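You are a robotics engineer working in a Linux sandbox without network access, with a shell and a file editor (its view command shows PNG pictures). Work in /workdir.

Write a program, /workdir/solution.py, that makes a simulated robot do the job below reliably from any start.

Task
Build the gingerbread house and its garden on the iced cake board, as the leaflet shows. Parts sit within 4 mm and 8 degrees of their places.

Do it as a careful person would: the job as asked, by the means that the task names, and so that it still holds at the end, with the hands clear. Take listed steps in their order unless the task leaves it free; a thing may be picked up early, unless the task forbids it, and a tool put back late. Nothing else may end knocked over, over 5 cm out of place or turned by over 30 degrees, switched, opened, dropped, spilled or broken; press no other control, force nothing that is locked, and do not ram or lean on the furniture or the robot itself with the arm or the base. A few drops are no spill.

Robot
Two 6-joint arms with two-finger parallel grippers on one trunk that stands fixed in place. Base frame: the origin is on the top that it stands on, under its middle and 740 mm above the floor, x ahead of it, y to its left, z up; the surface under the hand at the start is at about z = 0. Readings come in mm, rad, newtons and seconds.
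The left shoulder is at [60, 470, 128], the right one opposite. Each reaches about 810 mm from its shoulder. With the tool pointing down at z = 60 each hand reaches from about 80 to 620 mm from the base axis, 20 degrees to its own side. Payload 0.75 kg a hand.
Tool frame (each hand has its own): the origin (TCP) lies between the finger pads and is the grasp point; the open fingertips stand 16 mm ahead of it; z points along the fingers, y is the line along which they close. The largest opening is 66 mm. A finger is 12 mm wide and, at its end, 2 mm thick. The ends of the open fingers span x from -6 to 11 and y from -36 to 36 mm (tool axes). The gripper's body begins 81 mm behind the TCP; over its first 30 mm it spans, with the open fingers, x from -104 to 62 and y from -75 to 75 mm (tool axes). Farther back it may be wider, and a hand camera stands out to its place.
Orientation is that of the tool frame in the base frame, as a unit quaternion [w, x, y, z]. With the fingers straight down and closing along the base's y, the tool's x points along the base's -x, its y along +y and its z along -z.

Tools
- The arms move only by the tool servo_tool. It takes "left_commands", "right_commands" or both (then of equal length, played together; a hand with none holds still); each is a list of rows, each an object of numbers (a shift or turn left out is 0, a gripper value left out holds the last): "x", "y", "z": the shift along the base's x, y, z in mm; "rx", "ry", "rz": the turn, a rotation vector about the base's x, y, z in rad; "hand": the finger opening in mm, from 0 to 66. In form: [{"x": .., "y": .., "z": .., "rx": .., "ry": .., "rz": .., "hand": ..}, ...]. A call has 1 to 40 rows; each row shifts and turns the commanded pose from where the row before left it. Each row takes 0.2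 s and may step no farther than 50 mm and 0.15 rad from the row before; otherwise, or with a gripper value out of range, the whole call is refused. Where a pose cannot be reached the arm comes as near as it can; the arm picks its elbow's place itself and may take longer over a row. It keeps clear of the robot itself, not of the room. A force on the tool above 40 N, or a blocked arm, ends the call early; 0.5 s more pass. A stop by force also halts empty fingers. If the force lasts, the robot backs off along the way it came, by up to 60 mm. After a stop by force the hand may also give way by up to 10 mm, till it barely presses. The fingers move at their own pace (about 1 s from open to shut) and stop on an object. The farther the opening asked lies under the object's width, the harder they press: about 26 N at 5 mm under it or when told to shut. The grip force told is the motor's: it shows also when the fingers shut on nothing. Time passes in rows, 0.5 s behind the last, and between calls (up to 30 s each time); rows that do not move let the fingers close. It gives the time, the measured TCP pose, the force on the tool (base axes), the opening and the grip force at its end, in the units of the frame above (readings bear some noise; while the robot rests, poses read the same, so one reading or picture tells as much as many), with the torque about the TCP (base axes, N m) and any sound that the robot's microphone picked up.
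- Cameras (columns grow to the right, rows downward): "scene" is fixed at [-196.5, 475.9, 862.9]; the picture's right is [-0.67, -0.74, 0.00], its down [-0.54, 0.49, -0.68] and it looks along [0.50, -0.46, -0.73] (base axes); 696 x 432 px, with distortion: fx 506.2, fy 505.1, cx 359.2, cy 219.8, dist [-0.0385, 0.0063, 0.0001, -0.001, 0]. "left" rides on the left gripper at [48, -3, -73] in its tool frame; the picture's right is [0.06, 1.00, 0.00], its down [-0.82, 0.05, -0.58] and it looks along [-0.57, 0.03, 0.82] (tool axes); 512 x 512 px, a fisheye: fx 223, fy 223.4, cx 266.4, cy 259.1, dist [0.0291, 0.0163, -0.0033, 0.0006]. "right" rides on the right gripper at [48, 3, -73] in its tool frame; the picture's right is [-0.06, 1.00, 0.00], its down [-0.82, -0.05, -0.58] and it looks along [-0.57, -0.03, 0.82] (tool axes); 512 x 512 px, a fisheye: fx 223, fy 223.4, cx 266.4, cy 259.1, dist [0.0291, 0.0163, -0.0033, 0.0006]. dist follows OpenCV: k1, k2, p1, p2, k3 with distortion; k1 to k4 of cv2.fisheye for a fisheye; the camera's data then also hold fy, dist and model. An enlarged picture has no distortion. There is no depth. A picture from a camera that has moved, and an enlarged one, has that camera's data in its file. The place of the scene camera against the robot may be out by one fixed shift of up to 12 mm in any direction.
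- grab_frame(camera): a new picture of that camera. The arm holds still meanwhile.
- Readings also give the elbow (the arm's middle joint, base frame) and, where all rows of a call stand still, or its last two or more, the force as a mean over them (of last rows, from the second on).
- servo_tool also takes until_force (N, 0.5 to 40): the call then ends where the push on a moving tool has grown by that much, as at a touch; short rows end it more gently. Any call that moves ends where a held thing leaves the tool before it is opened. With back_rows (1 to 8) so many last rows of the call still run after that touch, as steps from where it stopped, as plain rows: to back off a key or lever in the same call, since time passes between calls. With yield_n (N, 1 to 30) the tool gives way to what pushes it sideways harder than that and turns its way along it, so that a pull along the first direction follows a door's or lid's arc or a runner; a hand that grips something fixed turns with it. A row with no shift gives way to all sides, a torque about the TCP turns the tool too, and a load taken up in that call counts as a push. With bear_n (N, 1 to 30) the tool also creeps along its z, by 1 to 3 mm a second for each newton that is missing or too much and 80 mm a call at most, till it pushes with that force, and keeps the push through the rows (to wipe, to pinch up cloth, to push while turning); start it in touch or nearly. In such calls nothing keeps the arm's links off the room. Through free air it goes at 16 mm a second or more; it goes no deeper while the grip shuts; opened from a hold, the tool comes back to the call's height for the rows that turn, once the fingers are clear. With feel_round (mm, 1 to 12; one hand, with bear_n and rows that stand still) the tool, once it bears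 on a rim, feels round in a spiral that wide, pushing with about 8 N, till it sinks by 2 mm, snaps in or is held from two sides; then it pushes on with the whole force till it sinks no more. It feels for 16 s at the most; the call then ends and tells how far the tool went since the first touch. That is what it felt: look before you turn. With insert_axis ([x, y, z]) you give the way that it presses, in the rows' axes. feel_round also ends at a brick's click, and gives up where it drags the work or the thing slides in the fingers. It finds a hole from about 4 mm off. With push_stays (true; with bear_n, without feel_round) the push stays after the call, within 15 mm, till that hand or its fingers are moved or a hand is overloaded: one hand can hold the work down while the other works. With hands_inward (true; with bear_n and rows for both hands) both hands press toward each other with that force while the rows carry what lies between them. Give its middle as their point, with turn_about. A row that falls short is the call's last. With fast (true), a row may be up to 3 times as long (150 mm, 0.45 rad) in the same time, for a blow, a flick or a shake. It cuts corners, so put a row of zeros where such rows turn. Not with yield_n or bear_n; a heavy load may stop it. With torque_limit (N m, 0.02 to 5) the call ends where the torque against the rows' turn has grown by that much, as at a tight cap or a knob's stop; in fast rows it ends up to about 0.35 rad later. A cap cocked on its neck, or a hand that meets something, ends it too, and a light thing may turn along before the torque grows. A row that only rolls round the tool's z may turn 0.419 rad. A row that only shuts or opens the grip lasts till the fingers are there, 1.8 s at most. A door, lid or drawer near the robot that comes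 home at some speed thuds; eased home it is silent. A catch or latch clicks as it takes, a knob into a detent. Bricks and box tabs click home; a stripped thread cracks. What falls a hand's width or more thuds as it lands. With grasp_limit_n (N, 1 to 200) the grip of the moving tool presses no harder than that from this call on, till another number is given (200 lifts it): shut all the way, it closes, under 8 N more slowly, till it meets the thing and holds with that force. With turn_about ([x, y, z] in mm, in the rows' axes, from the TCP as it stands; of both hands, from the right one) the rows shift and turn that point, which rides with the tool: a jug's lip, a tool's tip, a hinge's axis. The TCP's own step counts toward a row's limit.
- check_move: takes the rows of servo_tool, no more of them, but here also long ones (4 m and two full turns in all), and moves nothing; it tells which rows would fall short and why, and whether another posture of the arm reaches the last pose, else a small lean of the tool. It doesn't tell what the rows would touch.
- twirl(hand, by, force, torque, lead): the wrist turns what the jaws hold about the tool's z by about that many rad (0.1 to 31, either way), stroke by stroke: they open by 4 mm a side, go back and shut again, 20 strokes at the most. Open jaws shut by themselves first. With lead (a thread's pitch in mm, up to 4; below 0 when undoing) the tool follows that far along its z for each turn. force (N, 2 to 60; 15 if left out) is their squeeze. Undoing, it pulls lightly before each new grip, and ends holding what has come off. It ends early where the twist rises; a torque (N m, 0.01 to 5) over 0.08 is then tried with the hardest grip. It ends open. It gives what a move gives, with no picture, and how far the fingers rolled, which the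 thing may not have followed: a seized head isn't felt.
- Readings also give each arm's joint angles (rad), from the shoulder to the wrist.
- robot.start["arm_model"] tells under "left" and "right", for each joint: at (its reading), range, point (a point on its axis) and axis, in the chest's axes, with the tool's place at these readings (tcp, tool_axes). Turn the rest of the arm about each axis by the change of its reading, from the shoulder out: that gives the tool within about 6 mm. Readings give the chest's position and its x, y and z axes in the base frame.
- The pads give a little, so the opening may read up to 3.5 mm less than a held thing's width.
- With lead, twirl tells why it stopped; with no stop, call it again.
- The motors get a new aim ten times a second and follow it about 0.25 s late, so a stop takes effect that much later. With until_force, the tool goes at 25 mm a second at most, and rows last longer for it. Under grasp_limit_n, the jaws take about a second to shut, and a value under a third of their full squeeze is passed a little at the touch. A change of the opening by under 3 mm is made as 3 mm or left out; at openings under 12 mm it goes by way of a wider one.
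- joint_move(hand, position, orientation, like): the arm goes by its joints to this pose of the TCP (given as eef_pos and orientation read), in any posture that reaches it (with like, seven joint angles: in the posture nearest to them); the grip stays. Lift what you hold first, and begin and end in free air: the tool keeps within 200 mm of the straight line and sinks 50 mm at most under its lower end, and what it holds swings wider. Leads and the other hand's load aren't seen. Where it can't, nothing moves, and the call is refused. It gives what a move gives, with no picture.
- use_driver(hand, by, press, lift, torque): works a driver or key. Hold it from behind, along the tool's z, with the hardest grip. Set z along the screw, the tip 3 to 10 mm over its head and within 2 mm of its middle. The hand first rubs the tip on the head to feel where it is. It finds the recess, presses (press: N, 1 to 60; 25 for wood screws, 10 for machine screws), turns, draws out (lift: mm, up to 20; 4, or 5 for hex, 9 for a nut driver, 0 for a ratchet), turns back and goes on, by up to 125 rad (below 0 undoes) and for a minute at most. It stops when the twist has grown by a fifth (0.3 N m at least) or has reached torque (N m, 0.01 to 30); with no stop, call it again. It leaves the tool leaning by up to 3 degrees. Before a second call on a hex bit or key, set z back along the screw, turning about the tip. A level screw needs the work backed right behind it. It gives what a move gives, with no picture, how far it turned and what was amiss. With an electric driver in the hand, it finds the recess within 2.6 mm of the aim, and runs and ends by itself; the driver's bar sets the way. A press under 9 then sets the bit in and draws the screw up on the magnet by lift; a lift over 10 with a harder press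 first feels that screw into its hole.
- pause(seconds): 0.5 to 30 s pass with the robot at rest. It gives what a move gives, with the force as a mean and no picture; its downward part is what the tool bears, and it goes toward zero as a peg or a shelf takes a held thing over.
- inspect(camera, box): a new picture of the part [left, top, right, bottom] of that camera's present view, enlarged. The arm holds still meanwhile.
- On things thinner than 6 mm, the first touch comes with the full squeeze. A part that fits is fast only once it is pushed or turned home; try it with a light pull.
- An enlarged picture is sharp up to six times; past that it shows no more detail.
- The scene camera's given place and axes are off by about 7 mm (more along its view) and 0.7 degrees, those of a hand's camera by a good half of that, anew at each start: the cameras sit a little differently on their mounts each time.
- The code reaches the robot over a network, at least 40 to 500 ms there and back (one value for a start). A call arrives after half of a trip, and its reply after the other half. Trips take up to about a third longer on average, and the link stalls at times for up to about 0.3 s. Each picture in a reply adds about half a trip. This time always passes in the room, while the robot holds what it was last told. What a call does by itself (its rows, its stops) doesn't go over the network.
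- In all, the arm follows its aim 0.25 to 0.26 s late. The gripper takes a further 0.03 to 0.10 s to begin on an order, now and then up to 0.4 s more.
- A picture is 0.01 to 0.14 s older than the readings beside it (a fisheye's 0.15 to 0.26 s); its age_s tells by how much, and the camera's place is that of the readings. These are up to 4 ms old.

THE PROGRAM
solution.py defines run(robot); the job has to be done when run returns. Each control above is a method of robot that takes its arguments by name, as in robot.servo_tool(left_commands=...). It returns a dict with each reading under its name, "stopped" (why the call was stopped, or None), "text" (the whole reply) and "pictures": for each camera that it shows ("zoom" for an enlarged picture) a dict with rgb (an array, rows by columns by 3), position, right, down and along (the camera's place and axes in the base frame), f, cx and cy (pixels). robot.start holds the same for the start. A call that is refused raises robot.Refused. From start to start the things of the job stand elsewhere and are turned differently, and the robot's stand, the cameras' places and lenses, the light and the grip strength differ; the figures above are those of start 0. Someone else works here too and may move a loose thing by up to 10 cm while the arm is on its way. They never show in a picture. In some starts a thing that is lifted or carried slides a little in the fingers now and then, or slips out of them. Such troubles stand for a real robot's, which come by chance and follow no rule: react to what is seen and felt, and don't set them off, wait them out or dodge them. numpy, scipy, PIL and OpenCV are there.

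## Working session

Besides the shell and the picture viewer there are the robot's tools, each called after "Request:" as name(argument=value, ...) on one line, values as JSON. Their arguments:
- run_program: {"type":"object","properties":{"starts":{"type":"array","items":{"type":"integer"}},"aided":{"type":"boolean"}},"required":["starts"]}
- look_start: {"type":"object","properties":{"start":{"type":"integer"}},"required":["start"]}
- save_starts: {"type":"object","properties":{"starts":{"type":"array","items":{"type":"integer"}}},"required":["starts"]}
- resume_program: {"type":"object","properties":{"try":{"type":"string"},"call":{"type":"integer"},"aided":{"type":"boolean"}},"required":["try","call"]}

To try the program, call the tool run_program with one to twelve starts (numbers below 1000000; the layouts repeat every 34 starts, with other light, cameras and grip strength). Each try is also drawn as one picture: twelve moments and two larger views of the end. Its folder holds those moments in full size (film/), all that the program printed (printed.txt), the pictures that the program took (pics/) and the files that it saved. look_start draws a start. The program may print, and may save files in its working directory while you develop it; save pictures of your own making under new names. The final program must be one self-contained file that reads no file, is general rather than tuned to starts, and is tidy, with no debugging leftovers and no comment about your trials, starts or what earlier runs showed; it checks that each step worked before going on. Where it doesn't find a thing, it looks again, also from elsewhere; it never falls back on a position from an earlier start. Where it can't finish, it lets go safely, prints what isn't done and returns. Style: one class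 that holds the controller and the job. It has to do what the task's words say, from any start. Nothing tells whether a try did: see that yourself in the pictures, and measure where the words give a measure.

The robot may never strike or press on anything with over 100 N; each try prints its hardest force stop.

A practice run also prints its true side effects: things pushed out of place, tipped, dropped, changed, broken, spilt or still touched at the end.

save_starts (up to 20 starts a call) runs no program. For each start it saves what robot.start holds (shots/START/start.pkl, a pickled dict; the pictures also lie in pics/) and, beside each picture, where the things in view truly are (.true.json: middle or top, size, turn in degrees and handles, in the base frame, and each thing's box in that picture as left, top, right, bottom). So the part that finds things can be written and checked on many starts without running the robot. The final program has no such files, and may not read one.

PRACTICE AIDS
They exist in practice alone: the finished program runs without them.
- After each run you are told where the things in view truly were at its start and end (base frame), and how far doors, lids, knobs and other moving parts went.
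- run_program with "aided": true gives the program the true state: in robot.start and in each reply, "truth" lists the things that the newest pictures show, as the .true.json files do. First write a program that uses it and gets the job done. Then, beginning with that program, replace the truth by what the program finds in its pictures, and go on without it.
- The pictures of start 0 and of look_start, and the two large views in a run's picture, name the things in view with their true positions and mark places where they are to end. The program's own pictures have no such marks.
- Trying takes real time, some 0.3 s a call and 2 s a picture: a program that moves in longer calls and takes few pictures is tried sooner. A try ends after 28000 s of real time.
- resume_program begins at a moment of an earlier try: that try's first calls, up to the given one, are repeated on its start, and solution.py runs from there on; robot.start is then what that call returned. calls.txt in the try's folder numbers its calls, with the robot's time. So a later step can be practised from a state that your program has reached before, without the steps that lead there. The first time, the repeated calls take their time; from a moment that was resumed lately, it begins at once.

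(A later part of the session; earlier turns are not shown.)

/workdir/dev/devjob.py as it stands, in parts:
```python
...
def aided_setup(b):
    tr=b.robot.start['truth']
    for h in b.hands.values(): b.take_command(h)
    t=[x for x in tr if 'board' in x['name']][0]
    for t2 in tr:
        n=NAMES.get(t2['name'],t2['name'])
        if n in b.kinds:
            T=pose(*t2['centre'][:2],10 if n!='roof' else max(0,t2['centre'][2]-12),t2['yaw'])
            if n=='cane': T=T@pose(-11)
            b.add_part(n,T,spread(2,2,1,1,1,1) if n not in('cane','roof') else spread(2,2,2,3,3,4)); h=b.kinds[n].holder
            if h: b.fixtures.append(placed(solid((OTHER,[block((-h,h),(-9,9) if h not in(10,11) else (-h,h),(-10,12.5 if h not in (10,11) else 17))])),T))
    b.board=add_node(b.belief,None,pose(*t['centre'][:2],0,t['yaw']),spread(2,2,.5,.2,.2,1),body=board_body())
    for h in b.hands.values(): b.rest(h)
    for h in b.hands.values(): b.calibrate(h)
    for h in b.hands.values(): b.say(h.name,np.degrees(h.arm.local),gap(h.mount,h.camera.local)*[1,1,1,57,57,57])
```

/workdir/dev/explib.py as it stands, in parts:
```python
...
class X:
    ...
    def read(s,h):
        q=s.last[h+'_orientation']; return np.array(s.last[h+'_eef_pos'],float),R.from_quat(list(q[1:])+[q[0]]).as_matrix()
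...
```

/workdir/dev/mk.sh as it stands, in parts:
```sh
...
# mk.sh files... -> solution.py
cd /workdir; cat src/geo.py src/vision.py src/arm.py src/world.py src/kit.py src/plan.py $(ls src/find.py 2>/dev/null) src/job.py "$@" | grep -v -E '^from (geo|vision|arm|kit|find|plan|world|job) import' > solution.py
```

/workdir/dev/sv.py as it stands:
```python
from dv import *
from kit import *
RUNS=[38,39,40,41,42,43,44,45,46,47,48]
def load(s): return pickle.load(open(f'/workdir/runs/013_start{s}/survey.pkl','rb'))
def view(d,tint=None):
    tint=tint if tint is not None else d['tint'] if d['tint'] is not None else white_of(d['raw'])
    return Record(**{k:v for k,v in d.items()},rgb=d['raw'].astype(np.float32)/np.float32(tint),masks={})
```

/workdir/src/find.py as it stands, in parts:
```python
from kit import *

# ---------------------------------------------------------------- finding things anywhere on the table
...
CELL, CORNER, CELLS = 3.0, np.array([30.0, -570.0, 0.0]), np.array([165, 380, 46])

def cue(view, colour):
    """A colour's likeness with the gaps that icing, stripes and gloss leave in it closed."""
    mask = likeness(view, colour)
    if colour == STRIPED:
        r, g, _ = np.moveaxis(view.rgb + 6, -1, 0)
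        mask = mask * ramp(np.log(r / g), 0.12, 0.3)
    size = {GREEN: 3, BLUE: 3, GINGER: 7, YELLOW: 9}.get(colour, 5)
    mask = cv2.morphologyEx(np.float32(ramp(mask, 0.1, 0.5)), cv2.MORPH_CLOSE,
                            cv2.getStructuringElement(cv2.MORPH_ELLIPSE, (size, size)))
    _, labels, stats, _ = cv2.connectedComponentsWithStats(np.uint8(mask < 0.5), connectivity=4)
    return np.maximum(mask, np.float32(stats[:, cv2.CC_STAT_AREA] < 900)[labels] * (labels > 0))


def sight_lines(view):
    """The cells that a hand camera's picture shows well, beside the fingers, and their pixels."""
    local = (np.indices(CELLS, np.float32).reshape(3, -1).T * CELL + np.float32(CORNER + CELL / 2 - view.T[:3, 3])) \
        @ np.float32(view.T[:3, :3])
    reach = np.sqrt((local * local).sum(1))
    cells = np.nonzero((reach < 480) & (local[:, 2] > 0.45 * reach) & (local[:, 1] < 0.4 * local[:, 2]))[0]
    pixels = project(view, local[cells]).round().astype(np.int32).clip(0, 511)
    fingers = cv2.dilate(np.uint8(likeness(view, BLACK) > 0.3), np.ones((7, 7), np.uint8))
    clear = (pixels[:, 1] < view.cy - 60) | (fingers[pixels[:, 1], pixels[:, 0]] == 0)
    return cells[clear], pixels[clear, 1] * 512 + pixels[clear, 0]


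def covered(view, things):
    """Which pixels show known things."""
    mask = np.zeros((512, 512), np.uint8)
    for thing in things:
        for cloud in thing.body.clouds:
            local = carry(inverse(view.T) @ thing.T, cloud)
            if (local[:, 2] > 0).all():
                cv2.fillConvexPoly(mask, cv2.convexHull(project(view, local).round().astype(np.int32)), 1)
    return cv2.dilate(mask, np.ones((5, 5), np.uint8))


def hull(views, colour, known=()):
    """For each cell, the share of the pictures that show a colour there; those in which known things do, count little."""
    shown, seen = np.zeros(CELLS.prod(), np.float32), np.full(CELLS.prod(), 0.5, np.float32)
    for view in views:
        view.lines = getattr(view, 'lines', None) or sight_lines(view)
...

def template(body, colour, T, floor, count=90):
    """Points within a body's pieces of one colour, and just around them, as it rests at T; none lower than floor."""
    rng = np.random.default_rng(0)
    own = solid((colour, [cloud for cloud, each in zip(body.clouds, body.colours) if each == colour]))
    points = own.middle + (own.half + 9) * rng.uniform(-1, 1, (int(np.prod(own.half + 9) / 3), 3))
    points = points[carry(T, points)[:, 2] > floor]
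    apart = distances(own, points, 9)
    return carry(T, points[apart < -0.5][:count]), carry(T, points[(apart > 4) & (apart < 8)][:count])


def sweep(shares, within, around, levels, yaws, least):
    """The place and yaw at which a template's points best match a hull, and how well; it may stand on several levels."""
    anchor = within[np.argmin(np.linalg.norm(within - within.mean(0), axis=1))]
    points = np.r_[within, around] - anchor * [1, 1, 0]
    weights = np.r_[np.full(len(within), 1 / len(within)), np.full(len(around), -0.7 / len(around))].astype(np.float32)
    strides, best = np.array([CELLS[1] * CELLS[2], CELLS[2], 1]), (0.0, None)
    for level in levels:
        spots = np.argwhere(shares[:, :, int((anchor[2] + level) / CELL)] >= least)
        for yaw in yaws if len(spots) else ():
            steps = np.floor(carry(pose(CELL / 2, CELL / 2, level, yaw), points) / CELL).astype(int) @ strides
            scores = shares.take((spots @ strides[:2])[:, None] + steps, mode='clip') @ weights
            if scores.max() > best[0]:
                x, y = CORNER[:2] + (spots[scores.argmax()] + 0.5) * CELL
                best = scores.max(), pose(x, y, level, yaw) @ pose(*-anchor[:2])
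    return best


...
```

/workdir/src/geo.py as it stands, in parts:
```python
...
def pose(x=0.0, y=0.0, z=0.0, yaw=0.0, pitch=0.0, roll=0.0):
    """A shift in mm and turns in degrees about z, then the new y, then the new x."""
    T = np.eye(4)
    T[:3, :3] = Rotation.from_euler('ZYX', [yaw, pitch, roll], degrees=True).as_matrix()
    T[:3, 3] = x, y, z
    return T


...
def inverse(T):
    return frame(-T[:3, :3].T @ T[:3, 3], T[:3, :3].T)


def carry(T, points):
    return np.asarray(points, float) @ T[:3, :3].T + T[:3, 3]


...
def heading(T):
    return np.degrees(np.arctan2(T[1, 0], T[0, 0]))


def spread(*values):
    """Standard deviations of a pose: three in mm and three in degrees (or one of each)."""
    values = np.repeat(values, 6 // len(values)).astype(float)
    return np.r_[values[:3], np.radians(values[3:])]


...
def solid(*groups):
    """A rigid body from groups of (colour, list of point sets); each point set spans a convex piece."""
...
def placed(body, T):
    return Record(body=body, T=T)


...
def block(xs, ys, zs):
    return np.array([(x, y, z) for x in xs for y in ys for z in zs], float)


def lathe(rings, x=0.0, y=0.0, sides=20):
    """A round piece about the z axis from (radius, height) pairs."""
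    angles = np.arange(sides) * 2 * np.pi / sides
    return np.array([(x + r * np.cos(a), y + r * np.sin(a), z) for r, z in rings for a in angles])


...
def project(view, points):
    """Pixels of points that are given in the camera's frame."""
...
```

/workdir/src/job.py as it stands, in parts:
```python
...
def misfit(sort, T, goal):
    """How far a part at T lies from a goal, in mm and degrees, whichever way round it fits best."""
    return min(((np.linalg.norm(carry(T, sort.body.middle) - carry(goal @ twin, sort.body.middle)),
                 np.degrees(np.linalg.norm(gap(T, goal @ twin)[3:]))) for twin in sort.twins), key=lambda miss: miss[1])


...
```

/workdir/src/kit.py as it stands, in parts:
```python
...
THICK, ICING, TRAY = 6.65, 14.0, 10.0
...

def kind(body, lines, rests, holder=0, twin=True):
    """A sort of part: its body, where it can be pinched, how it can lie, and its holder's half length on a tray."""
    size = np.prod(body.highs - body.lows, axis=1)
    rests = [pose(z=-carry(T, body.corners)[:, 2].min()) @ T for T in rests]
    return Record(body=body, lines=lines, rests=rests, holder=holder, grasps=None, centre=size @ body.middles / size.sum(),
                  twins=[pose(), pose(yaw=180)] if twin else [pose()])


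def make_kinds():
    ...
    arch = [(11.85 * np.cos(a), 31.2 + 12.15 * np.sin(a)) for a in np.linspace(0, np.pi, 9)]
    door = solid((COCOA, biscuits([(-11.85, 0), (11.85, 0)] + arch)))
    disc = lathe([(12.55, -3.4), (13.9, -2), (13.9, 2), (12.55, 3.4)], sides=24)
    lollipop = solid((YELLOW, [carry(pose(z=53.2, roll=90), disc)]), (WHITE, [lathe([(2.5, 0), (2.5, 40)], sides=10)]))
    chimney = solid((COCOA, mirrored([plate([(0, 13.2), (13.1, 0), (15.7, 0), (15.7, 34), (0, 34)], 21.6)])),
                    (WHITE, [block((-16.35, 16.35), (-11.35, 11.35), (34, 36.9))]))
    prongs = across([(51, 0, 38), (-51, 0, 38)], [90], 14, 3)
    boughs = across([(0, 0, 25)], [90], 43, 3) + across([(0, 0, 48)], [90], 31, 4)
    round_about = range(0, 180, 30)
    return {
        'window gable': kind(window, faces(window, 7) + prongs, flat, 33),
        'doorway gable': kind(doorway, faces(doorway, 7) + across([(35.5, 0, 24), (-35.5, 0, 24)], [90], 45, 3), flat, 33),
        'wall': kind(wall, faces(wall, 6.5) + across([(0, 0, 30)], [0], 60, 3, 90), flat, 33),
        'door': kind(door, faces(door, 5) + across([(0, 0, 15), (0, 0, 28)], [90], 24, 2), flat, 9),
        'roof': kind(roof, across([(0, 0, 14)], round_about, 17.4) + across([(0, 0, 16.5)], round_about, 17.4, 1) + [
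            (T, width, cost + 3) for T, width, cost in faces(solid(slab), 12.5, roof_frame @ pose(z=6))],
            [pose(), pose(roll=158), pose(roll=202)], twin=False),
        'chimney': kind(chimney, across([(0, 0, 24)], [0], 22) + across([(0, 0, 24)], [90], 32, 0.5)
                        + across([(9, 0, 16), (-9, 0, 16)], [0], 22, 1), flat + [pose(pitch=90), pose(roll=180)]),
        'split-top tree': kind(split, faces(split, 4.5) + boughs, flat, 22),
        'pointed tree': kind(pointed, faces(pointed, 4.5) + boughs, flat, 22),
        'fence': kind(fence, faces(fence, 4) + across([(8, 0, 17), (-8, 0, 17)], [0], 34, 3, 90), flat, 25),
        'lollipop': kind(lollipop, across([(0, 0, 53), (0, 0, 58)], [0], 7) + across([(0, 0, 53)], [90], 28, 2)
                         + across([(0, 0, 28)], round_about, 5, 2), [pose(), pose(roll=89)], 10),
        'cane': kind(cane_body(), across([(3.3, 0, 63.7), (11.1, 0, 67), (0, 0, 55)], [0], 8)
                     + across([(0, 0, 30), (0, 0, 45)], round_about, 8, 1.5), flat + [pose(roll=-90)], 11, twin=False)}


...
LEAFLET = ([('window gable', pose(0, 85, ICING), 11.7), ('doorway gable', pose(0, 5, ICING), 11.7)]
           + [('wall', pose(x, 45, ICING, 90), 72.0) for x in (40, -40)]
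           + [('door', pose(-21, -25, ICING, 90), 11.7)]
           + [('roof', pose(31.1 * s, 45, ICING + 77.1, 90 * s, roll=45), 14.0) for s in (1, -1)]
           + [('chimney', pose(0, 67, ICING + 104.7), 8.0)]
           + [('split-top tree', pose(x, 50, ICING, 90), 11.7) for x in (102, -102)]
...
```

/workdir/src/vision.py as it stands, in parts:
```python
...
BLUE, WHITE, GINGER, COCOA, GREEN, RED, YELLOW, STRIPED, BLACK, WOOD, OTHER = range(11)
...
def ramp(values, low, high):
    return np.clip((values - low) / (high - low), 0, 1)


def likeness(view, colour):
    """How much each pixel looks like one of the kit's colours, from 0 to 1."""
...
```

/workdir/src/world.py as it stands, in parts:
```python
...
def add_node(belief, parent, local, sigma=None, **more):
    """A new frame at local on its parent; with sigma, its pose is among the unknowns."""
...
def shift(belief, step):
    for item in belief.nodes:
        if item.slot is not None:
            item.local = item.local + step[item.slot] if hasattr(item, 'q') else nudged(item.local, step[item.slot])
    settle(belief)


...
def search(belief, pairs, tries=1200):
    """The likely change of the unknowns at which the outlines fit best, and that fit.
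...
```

```bash
cd /workdir; python3 - <<'E'
s=open('src/find.py').read()
def sub(a,b,new):
    global s
    i=s.index(a); j=s.index(b,i) if b else len(s); s=s[:i]+new+s[j:]
s=s.replace("from kit import *","from kit import *\nfrom world import *")
sub('def cue','def template','''def cue(view, colour):
    """A colour's likeness with the gaps that icing, stripes and gloss leave in it closed."""
    if ('cue', colour) not in view.masks:
        mask = likeness(view, colour)
        if colour == STRIPED:
            r, g, _ = np.moveaxis(view.rgb + 6, -1, 0)
            mask = mask * ramp(np.log(r / g), 0.12, 0.3)
        size = {GREEN: 3, BLUE: 3, WHITE: 1, GINGER: 9, YELLOW: 9}.get(colour, 5)
        view.masks['cue', colour] = cv2.morphologyEx(np.float32(ramp(mask, 0.1, 0.5)), cv2.MORPH_CLOSE,
                                                     cv2.getStructuringElement(cv2.MORPH_ELLIPSE, (size, size)))
    return view.masks['cue', colour]


def fixed(view):
    """A hand camera's picture, taken to lie where it now is believed to, with the cells that it shows beside the fingers."""
    fingers = cv2.dilate(np.uint8(likeness(view, BLACK) > 0.3), np.ones((7, 7), np.uint8))
    rows, columns = np.indices(fingers.shape) - np.array([view.cy, view.cx])[:, None, None]
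    clear = ((rows < -60) | (fingers == 0)) & (rows < 85) & (np.hypot(rows, columns) < 250)
    local = (np.indices(CELLS, np.float32).reshape(3, -1).T * CELL + np.float32(CORNER + CELL / 2 - view.T[:3, 3])) \\
        @ np.float32(view.T[:3, :3])
    reach = np.sqrt((local * local).sum(1))
    cells = np.nonzero((reach < 480) & (local[:, 2] > 0.43 * reach))[0]
    pixels = project(view, local[cells]).round().astype(np.int32).clip(0, 511) @ np.int32([1, 512])
    shown = clear.ravel()[pixels]
    return Record(**{**vars(view), 'camera': Record(rates=np.zeros((6, 6)))},
                  clear=clear, cells=cells[shown], pixels=pixels[shown])


def painted(view, things):
    """A picture of the colours of some things, and -1 beside them."""
    picture = np.full((512, 512), -1, np.int16)
    pieces = [(carry(inverse(view.T) @ thing.T, cloud), colour)
              for thing in things for cloud, colour in zip(thing.body.clouds, thing.body.colours)]
    for local, colour in sorted(pieces, key=lambda piece: -np.linalg.norm(piece[0], axis=1).min()):
        if (local[:, 2] > 0).all():
            corners = cv2.convexHull((16 * project(view, local)).astype(np.int32))
            cv2.fillConvexPoly(picture, corners, int(colour), shift=4)
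    return picture


def explain(views, things):
    """Marks the pixels that show known things."""
    for view in views:
        view.known = cv2.dilate(np.uint8(painted(view, things) >= 0), np.ones((5, 5), np.uint8)) > 0


def hull(views, colour):
    """For each cell, how far the pictures agree that it has a colour; those in which known things hide it count little."""
    shown, seen = np.zeros(CELLS.prod(), np.float32), np.full(CELLS.prod(), 0.5, np.float32)
    for view in views:
        shown[view.cells] += (cue(view, colour) * np.where(view.known, 0.15, 1)).ravel()[view.pixels]
        seen[view.cells] += np.where(view.known, 0.3, 1).ravel()[view.pixels]
    return (shown / seen).reshape(CELLS) ** 2


''')
sub('def sweep',None,'''def sweep(shares, within, around, levels, yaws, area):
    """For each yaw, how well and where in an area a template's points best match a hull; it may stand on several levels."""
    middle = within.mean(0) * [1, 1, 0]
    points = np.r_[within, around] - middle
    weights = np.r_[np.full(len(within), 1 / len(within)), np.full(len(around), -0.7 / len(around))].astype(np.float32)
    strides, spots = np.array([CELLS[1] * CELLS[2], CELLS[2], 1]), np.argwhere(area)
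    for yaw in yaws:
        steps = np.floor(carry(pose(CELL / 2, CELL / 2, 0, yaw), points) / CELL).astype(int) @ strides
        cells = (spots @ strides[:2])[:, None] + steps
        scores = np.array([shares.take(cells + int(level / CELL), mode='clip') @ weights for level in levels])
        level, spot = np.unravel_index(scores.argmax(), scores.shape)
        yield scores.max(), pose(*CORNER[:2] + (spots[spot] + 0.5) * CELL, levels[level], yaw) @ pose(*-middle)


def find_board(views, body):
    """Where the board's blue rails and sockets show best in some pictures."""
    explain(views, [])
    shares = cv2.GaussianBlur(hull(views, BLUE), (0, 0), 0.8)
    blue = cv2.GaussianBlur(shares[:, :, int((ICING + 8) / CELL)], (0, 0), 30)
    return max(sweep(shares, *template(body, BLUE, np.eye(4), ICING + 4, 150), [0], range(0, 360, 3), blue > 0.75 * blue.max()),
               key=lambda match: match[0])[1]


def guesses(shares, colour, sorts, area, count=8):
    """The likeliest parts that stand or lie in an area of a hull, each sort and way of resting in its different turns."""
    found = []
    for sort in sorts:
        for k, rest in enumerate(sort.rests):
            holder = sort.holder if k == 0 else None
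            sort.templates[k] = sort.templates.get(k) or template(sort.body, colour, rest, 13 if holder else 1)
            yaws = range(0, 360 // len(sort.twins) if k == 0 else 360, 5)
            scores, poses = zip(*sweep(shares, *sort.templates[k], [TRAY] if holder else [0, 6, 12], yaws, area))
            for j in np.argsort(scores)[::-1]:
                if scores[j] >= max(scores[(j + step) % len(scores)] for step in range(-8, 9)):
                    found.append(Record(score=scores[j] * (1.2 if k == 0 else 1), sort=sort, T=poses[j] @ rest, holder=holder))
    return sorted(found, key=lambda guess: -guess.score)[:count]


def try_guess(views, guess, known):
    """Fits a guessed part to the pictures, and counts how many more pixels it explains than it contradicts."""
    scratch = Record(P=np.zeros((0, 0)), nodes=[], views=[])
    part = add_node(scratch, None, guess.T, spread(3, 3, 2, 1.5, 1.5, 3) if guess.holder else spread(4, 4, 4, 4, 4, 6),
                    body=guess.sort.body)
    things = [part] + ([add_node(scratch, part, np.eye(4), body=guess.holder)] if guess.holder else [])
    views = [view for view in views if (painted(view, [part])[view.clear] >= 0).any()
             and np.linalg.norm(view.T[:3, 3] - part.T[:3, 3]) < 480]
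    shift(scratch, search(scratch, [(view, part, things + known) for view in views], 300)[0])
    guess.T, guess.things, guess.gain, guess.area = part.T, things, 0.0, 1
    for view in views:
        picture = np.where(view.clear & ~view.known, painted(view, things), -1)
        for colour in set(part.body.colours):
            guess.gain += (cue(view, colour)[picture == colour] - 0.4).sum()
            guess.area += (picture == colour).sum()
    return guess


def find_parts(views, wanted, known):
    """Looks for one part of each sort in the list wanted, beside known things; gives those found, with their poses."""
    found = []
    for colour in (GINGER, GREEN, COCOA, STRIPED, YELLOW):
        left = [sort for sort in wanted if sort.body.colours[0] == colour]
        places = np.moveaxis(np.indices(CELLS[:2]), 0, -1)
        open_places = np.ones(CELLS[:2], bool)
        for _ in range(len(left) + 4):
            if not left:
                break
            explain(views, known)
            shares = hull(views, colour)
            mass = cv2.GaussianBlur((shares ** 2).sum(2), (0, 0), 3) * open_places
            apart = CELL * np.linalg.norm(places - np.unravel_index(mass.argmax(), mass.shape), axis=-1)
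            sorts = list({id(sort): sort for sort in left}.values())
            tried = [try_guess(views, guess, known)
                     for guess in guesses(shares, colour, sorts, apart < max(sort.body.half.max() for sort in sorts))]
            best = max(tried, key=lambda guess: guess.gain)
            best.rivals = sorted(tried, key=lambda guess: -guess.gain) #DEV
            if best.gain > 0.15 * best.area + 30:
                found.append(best)
                known = known + best.things
                del left[[sort is best.sort for sort in left].index(True)]
            else:
                open_places &= apart > 30
    return found
''')
open('src/find.py','w').write(s)
s=open('src/kit.py').read()
s=s.replace('''def kind(body, lines, rests, holder=0, twin=True):
    """A sort of part: its body, where it can be pinched, how it can lie, and its holder's half length on a tray."""''','''def rack(length):
    return solid((OTHER, [block((-length / 2, length / 2), (-8.5, 8.5), (-TRAY, 12))]))


def kind(body, lines, rests, holder=None, twin=True):
    """A sort of part: its body, where it can be pinched, how it can lie, and what holds it upright on a tray."""''')
s=s.replace("holder=holder, grasps=None, centre=size @ body.middles / size.sum(),\n                  twins","holder=holder, grasps=None, templates={},\n                  centre=size @ body.middles / size.sum(), twins")
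for a,b in ((', flat, 33)',', flat, rack(62))'),('flat, 9)','flat, rack(17))'),('flat, 22)','flat, rack(40))'),('flat, 25)','flat, rack(47))'),('pose(roll=89)], 10)','pose(roll=89)], socket)'),('[pose(roll=-90)], 11,','[pose(roll=-90)], socket,')):
    assert a in s; s=s.replace(a,b)
s=s.replace("    round_about =","    socket = solid((OTHER, [lathe([(10, -TRAY), (10, 16)], sides=12)]))\n    round_about =")
open('src/kit.py','w').write(s)
s=open('dev/devjob.py').read()
i=s.index("            if h: b.fixtures"); j=s.index("\n",i); s=s[:i]+"            if h: b.fixtures.append(placed(h,T))"+s[j:]
open('dev/devjob.py','w').write(s)
E
cat > dev/findtest.py <<'E'
from sv import *
from find import *
from job import misfit
K=make_kinds(); nm={id(v):k for k,v in K.items()}; wanted=[K[n] for n,_,_ in LEAFLET]
for s in map(int,sys.argv[1:]):
    D=load(s); t=time.time(); V=[fixed(view(d)) for h in ('left','right') for d in D[h]]
    F=find_parts(V,wanted,[]); print('start',s,'%.1fs'%(time.time()-t),len(F))
    for f in F:
        n=nm[id(f.sort)]; m=min([misfit(f.sort,f.T,T) for k,T in D['parts'] if k==n] or [(0,0)],key=lambda m:m[0])
        print('  %-15s %.2f %5d %.2f'%(n,f.score,f.gain,f.gain/f.area),f.T[:3,3].round(),'up%.2f'%f.T[2,2],'miss %.1f %.0f'%m,'rival',[(nm[id(r.sort)],round(r.T[2,2]),round(heading(r.T)-heading(f.T)),round(float(r.gain/f.gain),2)) for r in f.rivals[1:3]])
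E
cd dev; timeout 500 python3 findtest.py 38 46
```

```text
start 38 31.0s 13
  roof            0.67 10814 0.49 [277. 387.  10.] up1.00 miss 5.3 1 rival [('roof', 1, 179, 0.99), ('wall', 0, 180, 0.69)]
  roof            0.64  9770 0.50 [145. 215.   5.] up1.00 miss 3.0 4 rival [('roof', 1, -179, 1.0), ('roof', 1, 104, 0.64)]
  window gable    0.61  4879 0.41 [442. 246.   8.] up1.00 miss 4.4 2 rival [('doorway gable', 1, 1, 0.97), ('wall', 1, 0, 0.71)]
  doorway gable   0.61  3697 0.39 [442. 393.   9.] up1.00 miss 5.2 1 rival [('wall', 1, 0, 0.61), ('fence', 0, -181, 0.15)]
  wall            0.58  2339 0.28 [376. 248.   8.] up1.00 miss 5.0 1 rival [('fence', 1, -1, 0.45), ('fence', 0, -175, 0.11)]
  wall            0.52  1571 0.29 [377. 393.   8.] up1.00 miss 6.1 2 rival [('fence', 1, 4, 0.58), ('fence', 0, 11, 0.11)]
  pointed tree    0.78  1156 0.34 [ 428. -205.   10.] up1.00 miss 1.8 5 rival [('split-top tree', 1, 5, 0.94), ('split-top tree', 1, 85, 0.02)]
  pointed tree    0.75  1072 0.33 [ 426. -296.    9.] up1.00 miss 1.8 3 rival [('split-top tree', 1, 1, 0.87), ('split-top tree', 0, 3, -0.4)]
  split-top tree  0.78  1024 0.33 [ 361. -205.    9.] up1.00 miss 1.1 1 rival [('split-top tree', 0, 37, -0.57), ('split-top tree', 0, -88, -0.62)]
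  split-top tree  0.76   998 0.33 [ 361. -295.    9.] up1.00 miss 1.8 4 rival [('split-top tree', 0, -43, -0.56), ('split-top tree', 0, -132, -0.58)]
  chimney         0.09   284 0.44 [ 532. -122.   32.] up0.06 miss 0.0 0 rival [('chimney', 0, -73, 0.7), ('chimney', -1, -56, 0.58)]
  cane            0.57   349 0.20 [ 426. -387.    9.] up1.00 miss 2.2 5 rival [('cane', 1, 232, -0.34), ('cane', 0, 120, -0.96)]
  cane            0.60   441 0.25 [ 359. -387.   10.] up1.00 miss 0.7 3 rival [('cane', 1, -78, -0.02), ('cane', 1, 197, -0.12)]
start 46 31.2s 14
  roof            0.65  9914 0.47 [197. 354.   9.] up1.00 miss 5.2 2 rival [('roof', 1, -180, 0.98), ('roof', 1, 89, 0.54)]
  roof            0.56  8283 0.42 [171. 199.   9.] up0.99 miss 6.1 7 rival [('roof', 1, -181, 0.97), ('roof', 1, -83, 0.65)]
  window gable    0.52  4126 0.35 [431. 207.   8.] up1.00 miss 4.8 1 rival [('doorway gable', 1, 1, 0.96), ('wall', 1, -1, 0.53)]
  doorway gable   0.58  3278 0.31 [425. 351.   8.] up1.00 miss 4.8 1 rival [('wall', 1, 0, 0.62), ('fence', 1, 4, 0.18)]
  wall            0.51  1644 0.19 [365. 205.   8.] up1.00 miss 5.0 2 rival [('fence', 1, -5, 0.4), ('fence', 0, -5, -0.12)]
  wall            0.47  1604 0.19 [360. 348.   9.] up1.00 miss 5.1 1 rival [('fence', 1, 4, 0.42), ('fence', 0, -7, -0.02)]
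  pointed tree    0.80  1120 0.34 [ 421. -345.   11.] up1.00 miss 4.1 1 rival [('split-top tree', 1, 2, 0.92), ('pointed tree', 0, -247, -0.39)]
  pointed tree    0.81  1260 0.37 [ 421. -256.   12.] up1.00 miss 4.6 1 rival [('split-top tree', 1, 0, 0.89), ('split-top tree', 1, 78, -0.02)]
  split-top tree  0.85  1172 0.37 [ 355. -344.   11.] up1.00 miss 4.7 2 rival [('split-top tree', 0, -42, -0.4), ('split-top tree', 0, -127, -0.44)]
  split-top tree  0.81  1162 0.36 [ 356. -255.   11.] up1.00 miss 4.7 1 rival [('split-top tree', 0, -208, -0.42), ('split-top tree', 0, -43, -0.45)]
  chimney         0.24   514 0.39 [ 535. -199.   26.] up0.00 miss 0.0 0 rival [('chimney', 0, 172, 0.95), ('chimney', 0, 73, 0.88)]
  door            0.51    73 0.51 [ 525. -104.   10.] up1.00 miss 345.3 6 rival [('door', 0, -167, 0.72), ('door', 0, 50, 0.67)]
  cane            0.65   464 0.26 [ 356. -436.   13.] up1.00 miss 5.7 1 rival [('cane', 1, 170, 0.43), ('cane', 1, 106, -0.21)]
  cane            0.60   403 0.26 [ 421. -437.   13.] up1.00 miss 5.4 2 rival [('cane', 1, 198, 0.24), ('cane', 1, 109, -0.08)]
```

```bash
cd /workdir; ls; wc -l src/*.py dev/*.py
```

```text
dev
pics
runs
shots
solution.py
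src
start0
tmp
    70 src/arm.py
   156 src/find.py
   225 src/geo.py
   435 src/job.py
   160 src/kit.py
   250 src/plan.py
   178 src/vision.py
   141 src/world.py
    26 dev/boardfit.py
    25 dev/boardfit2.py
    40 dev/cam.py
    53 dev/devjob.py
    66 dev/dv.py
    43 dev/ekf1.py
    37 dev/exp_fine.py
    30 dev/exp_fric.py
    26 dev/exp_two.py
    38 dev/explib.py
    35 dev/explib2.py
    32 dev/fake.py
    10 dev/findtest.py
    11 dev/fine1.py
    22 dev/fingerfit.py
    16 dev/fric1.py
    18 dev/fric2.py
    28 dev/kin0.py
    31 dev/kin1.py
    31 dev/kin2.py
    35 dev/kin3.py
     6 dev/kin4.py
    54 dev/kitfit.py
    32 dev/kitp.py
    17 dev/lags.py
     9 dev/lags2.py
    11 dev/logwrap.py
    10 dev/main1.py
    15 dev/main2.py
    10 dev/masks.py
    40 dev/plantest.py
    12 dev/plot.py
    25 dev/rect.py
     7 dev/sv.py
    14 dev/t.py
   247 dev/vision_old.py
  2777 total
```

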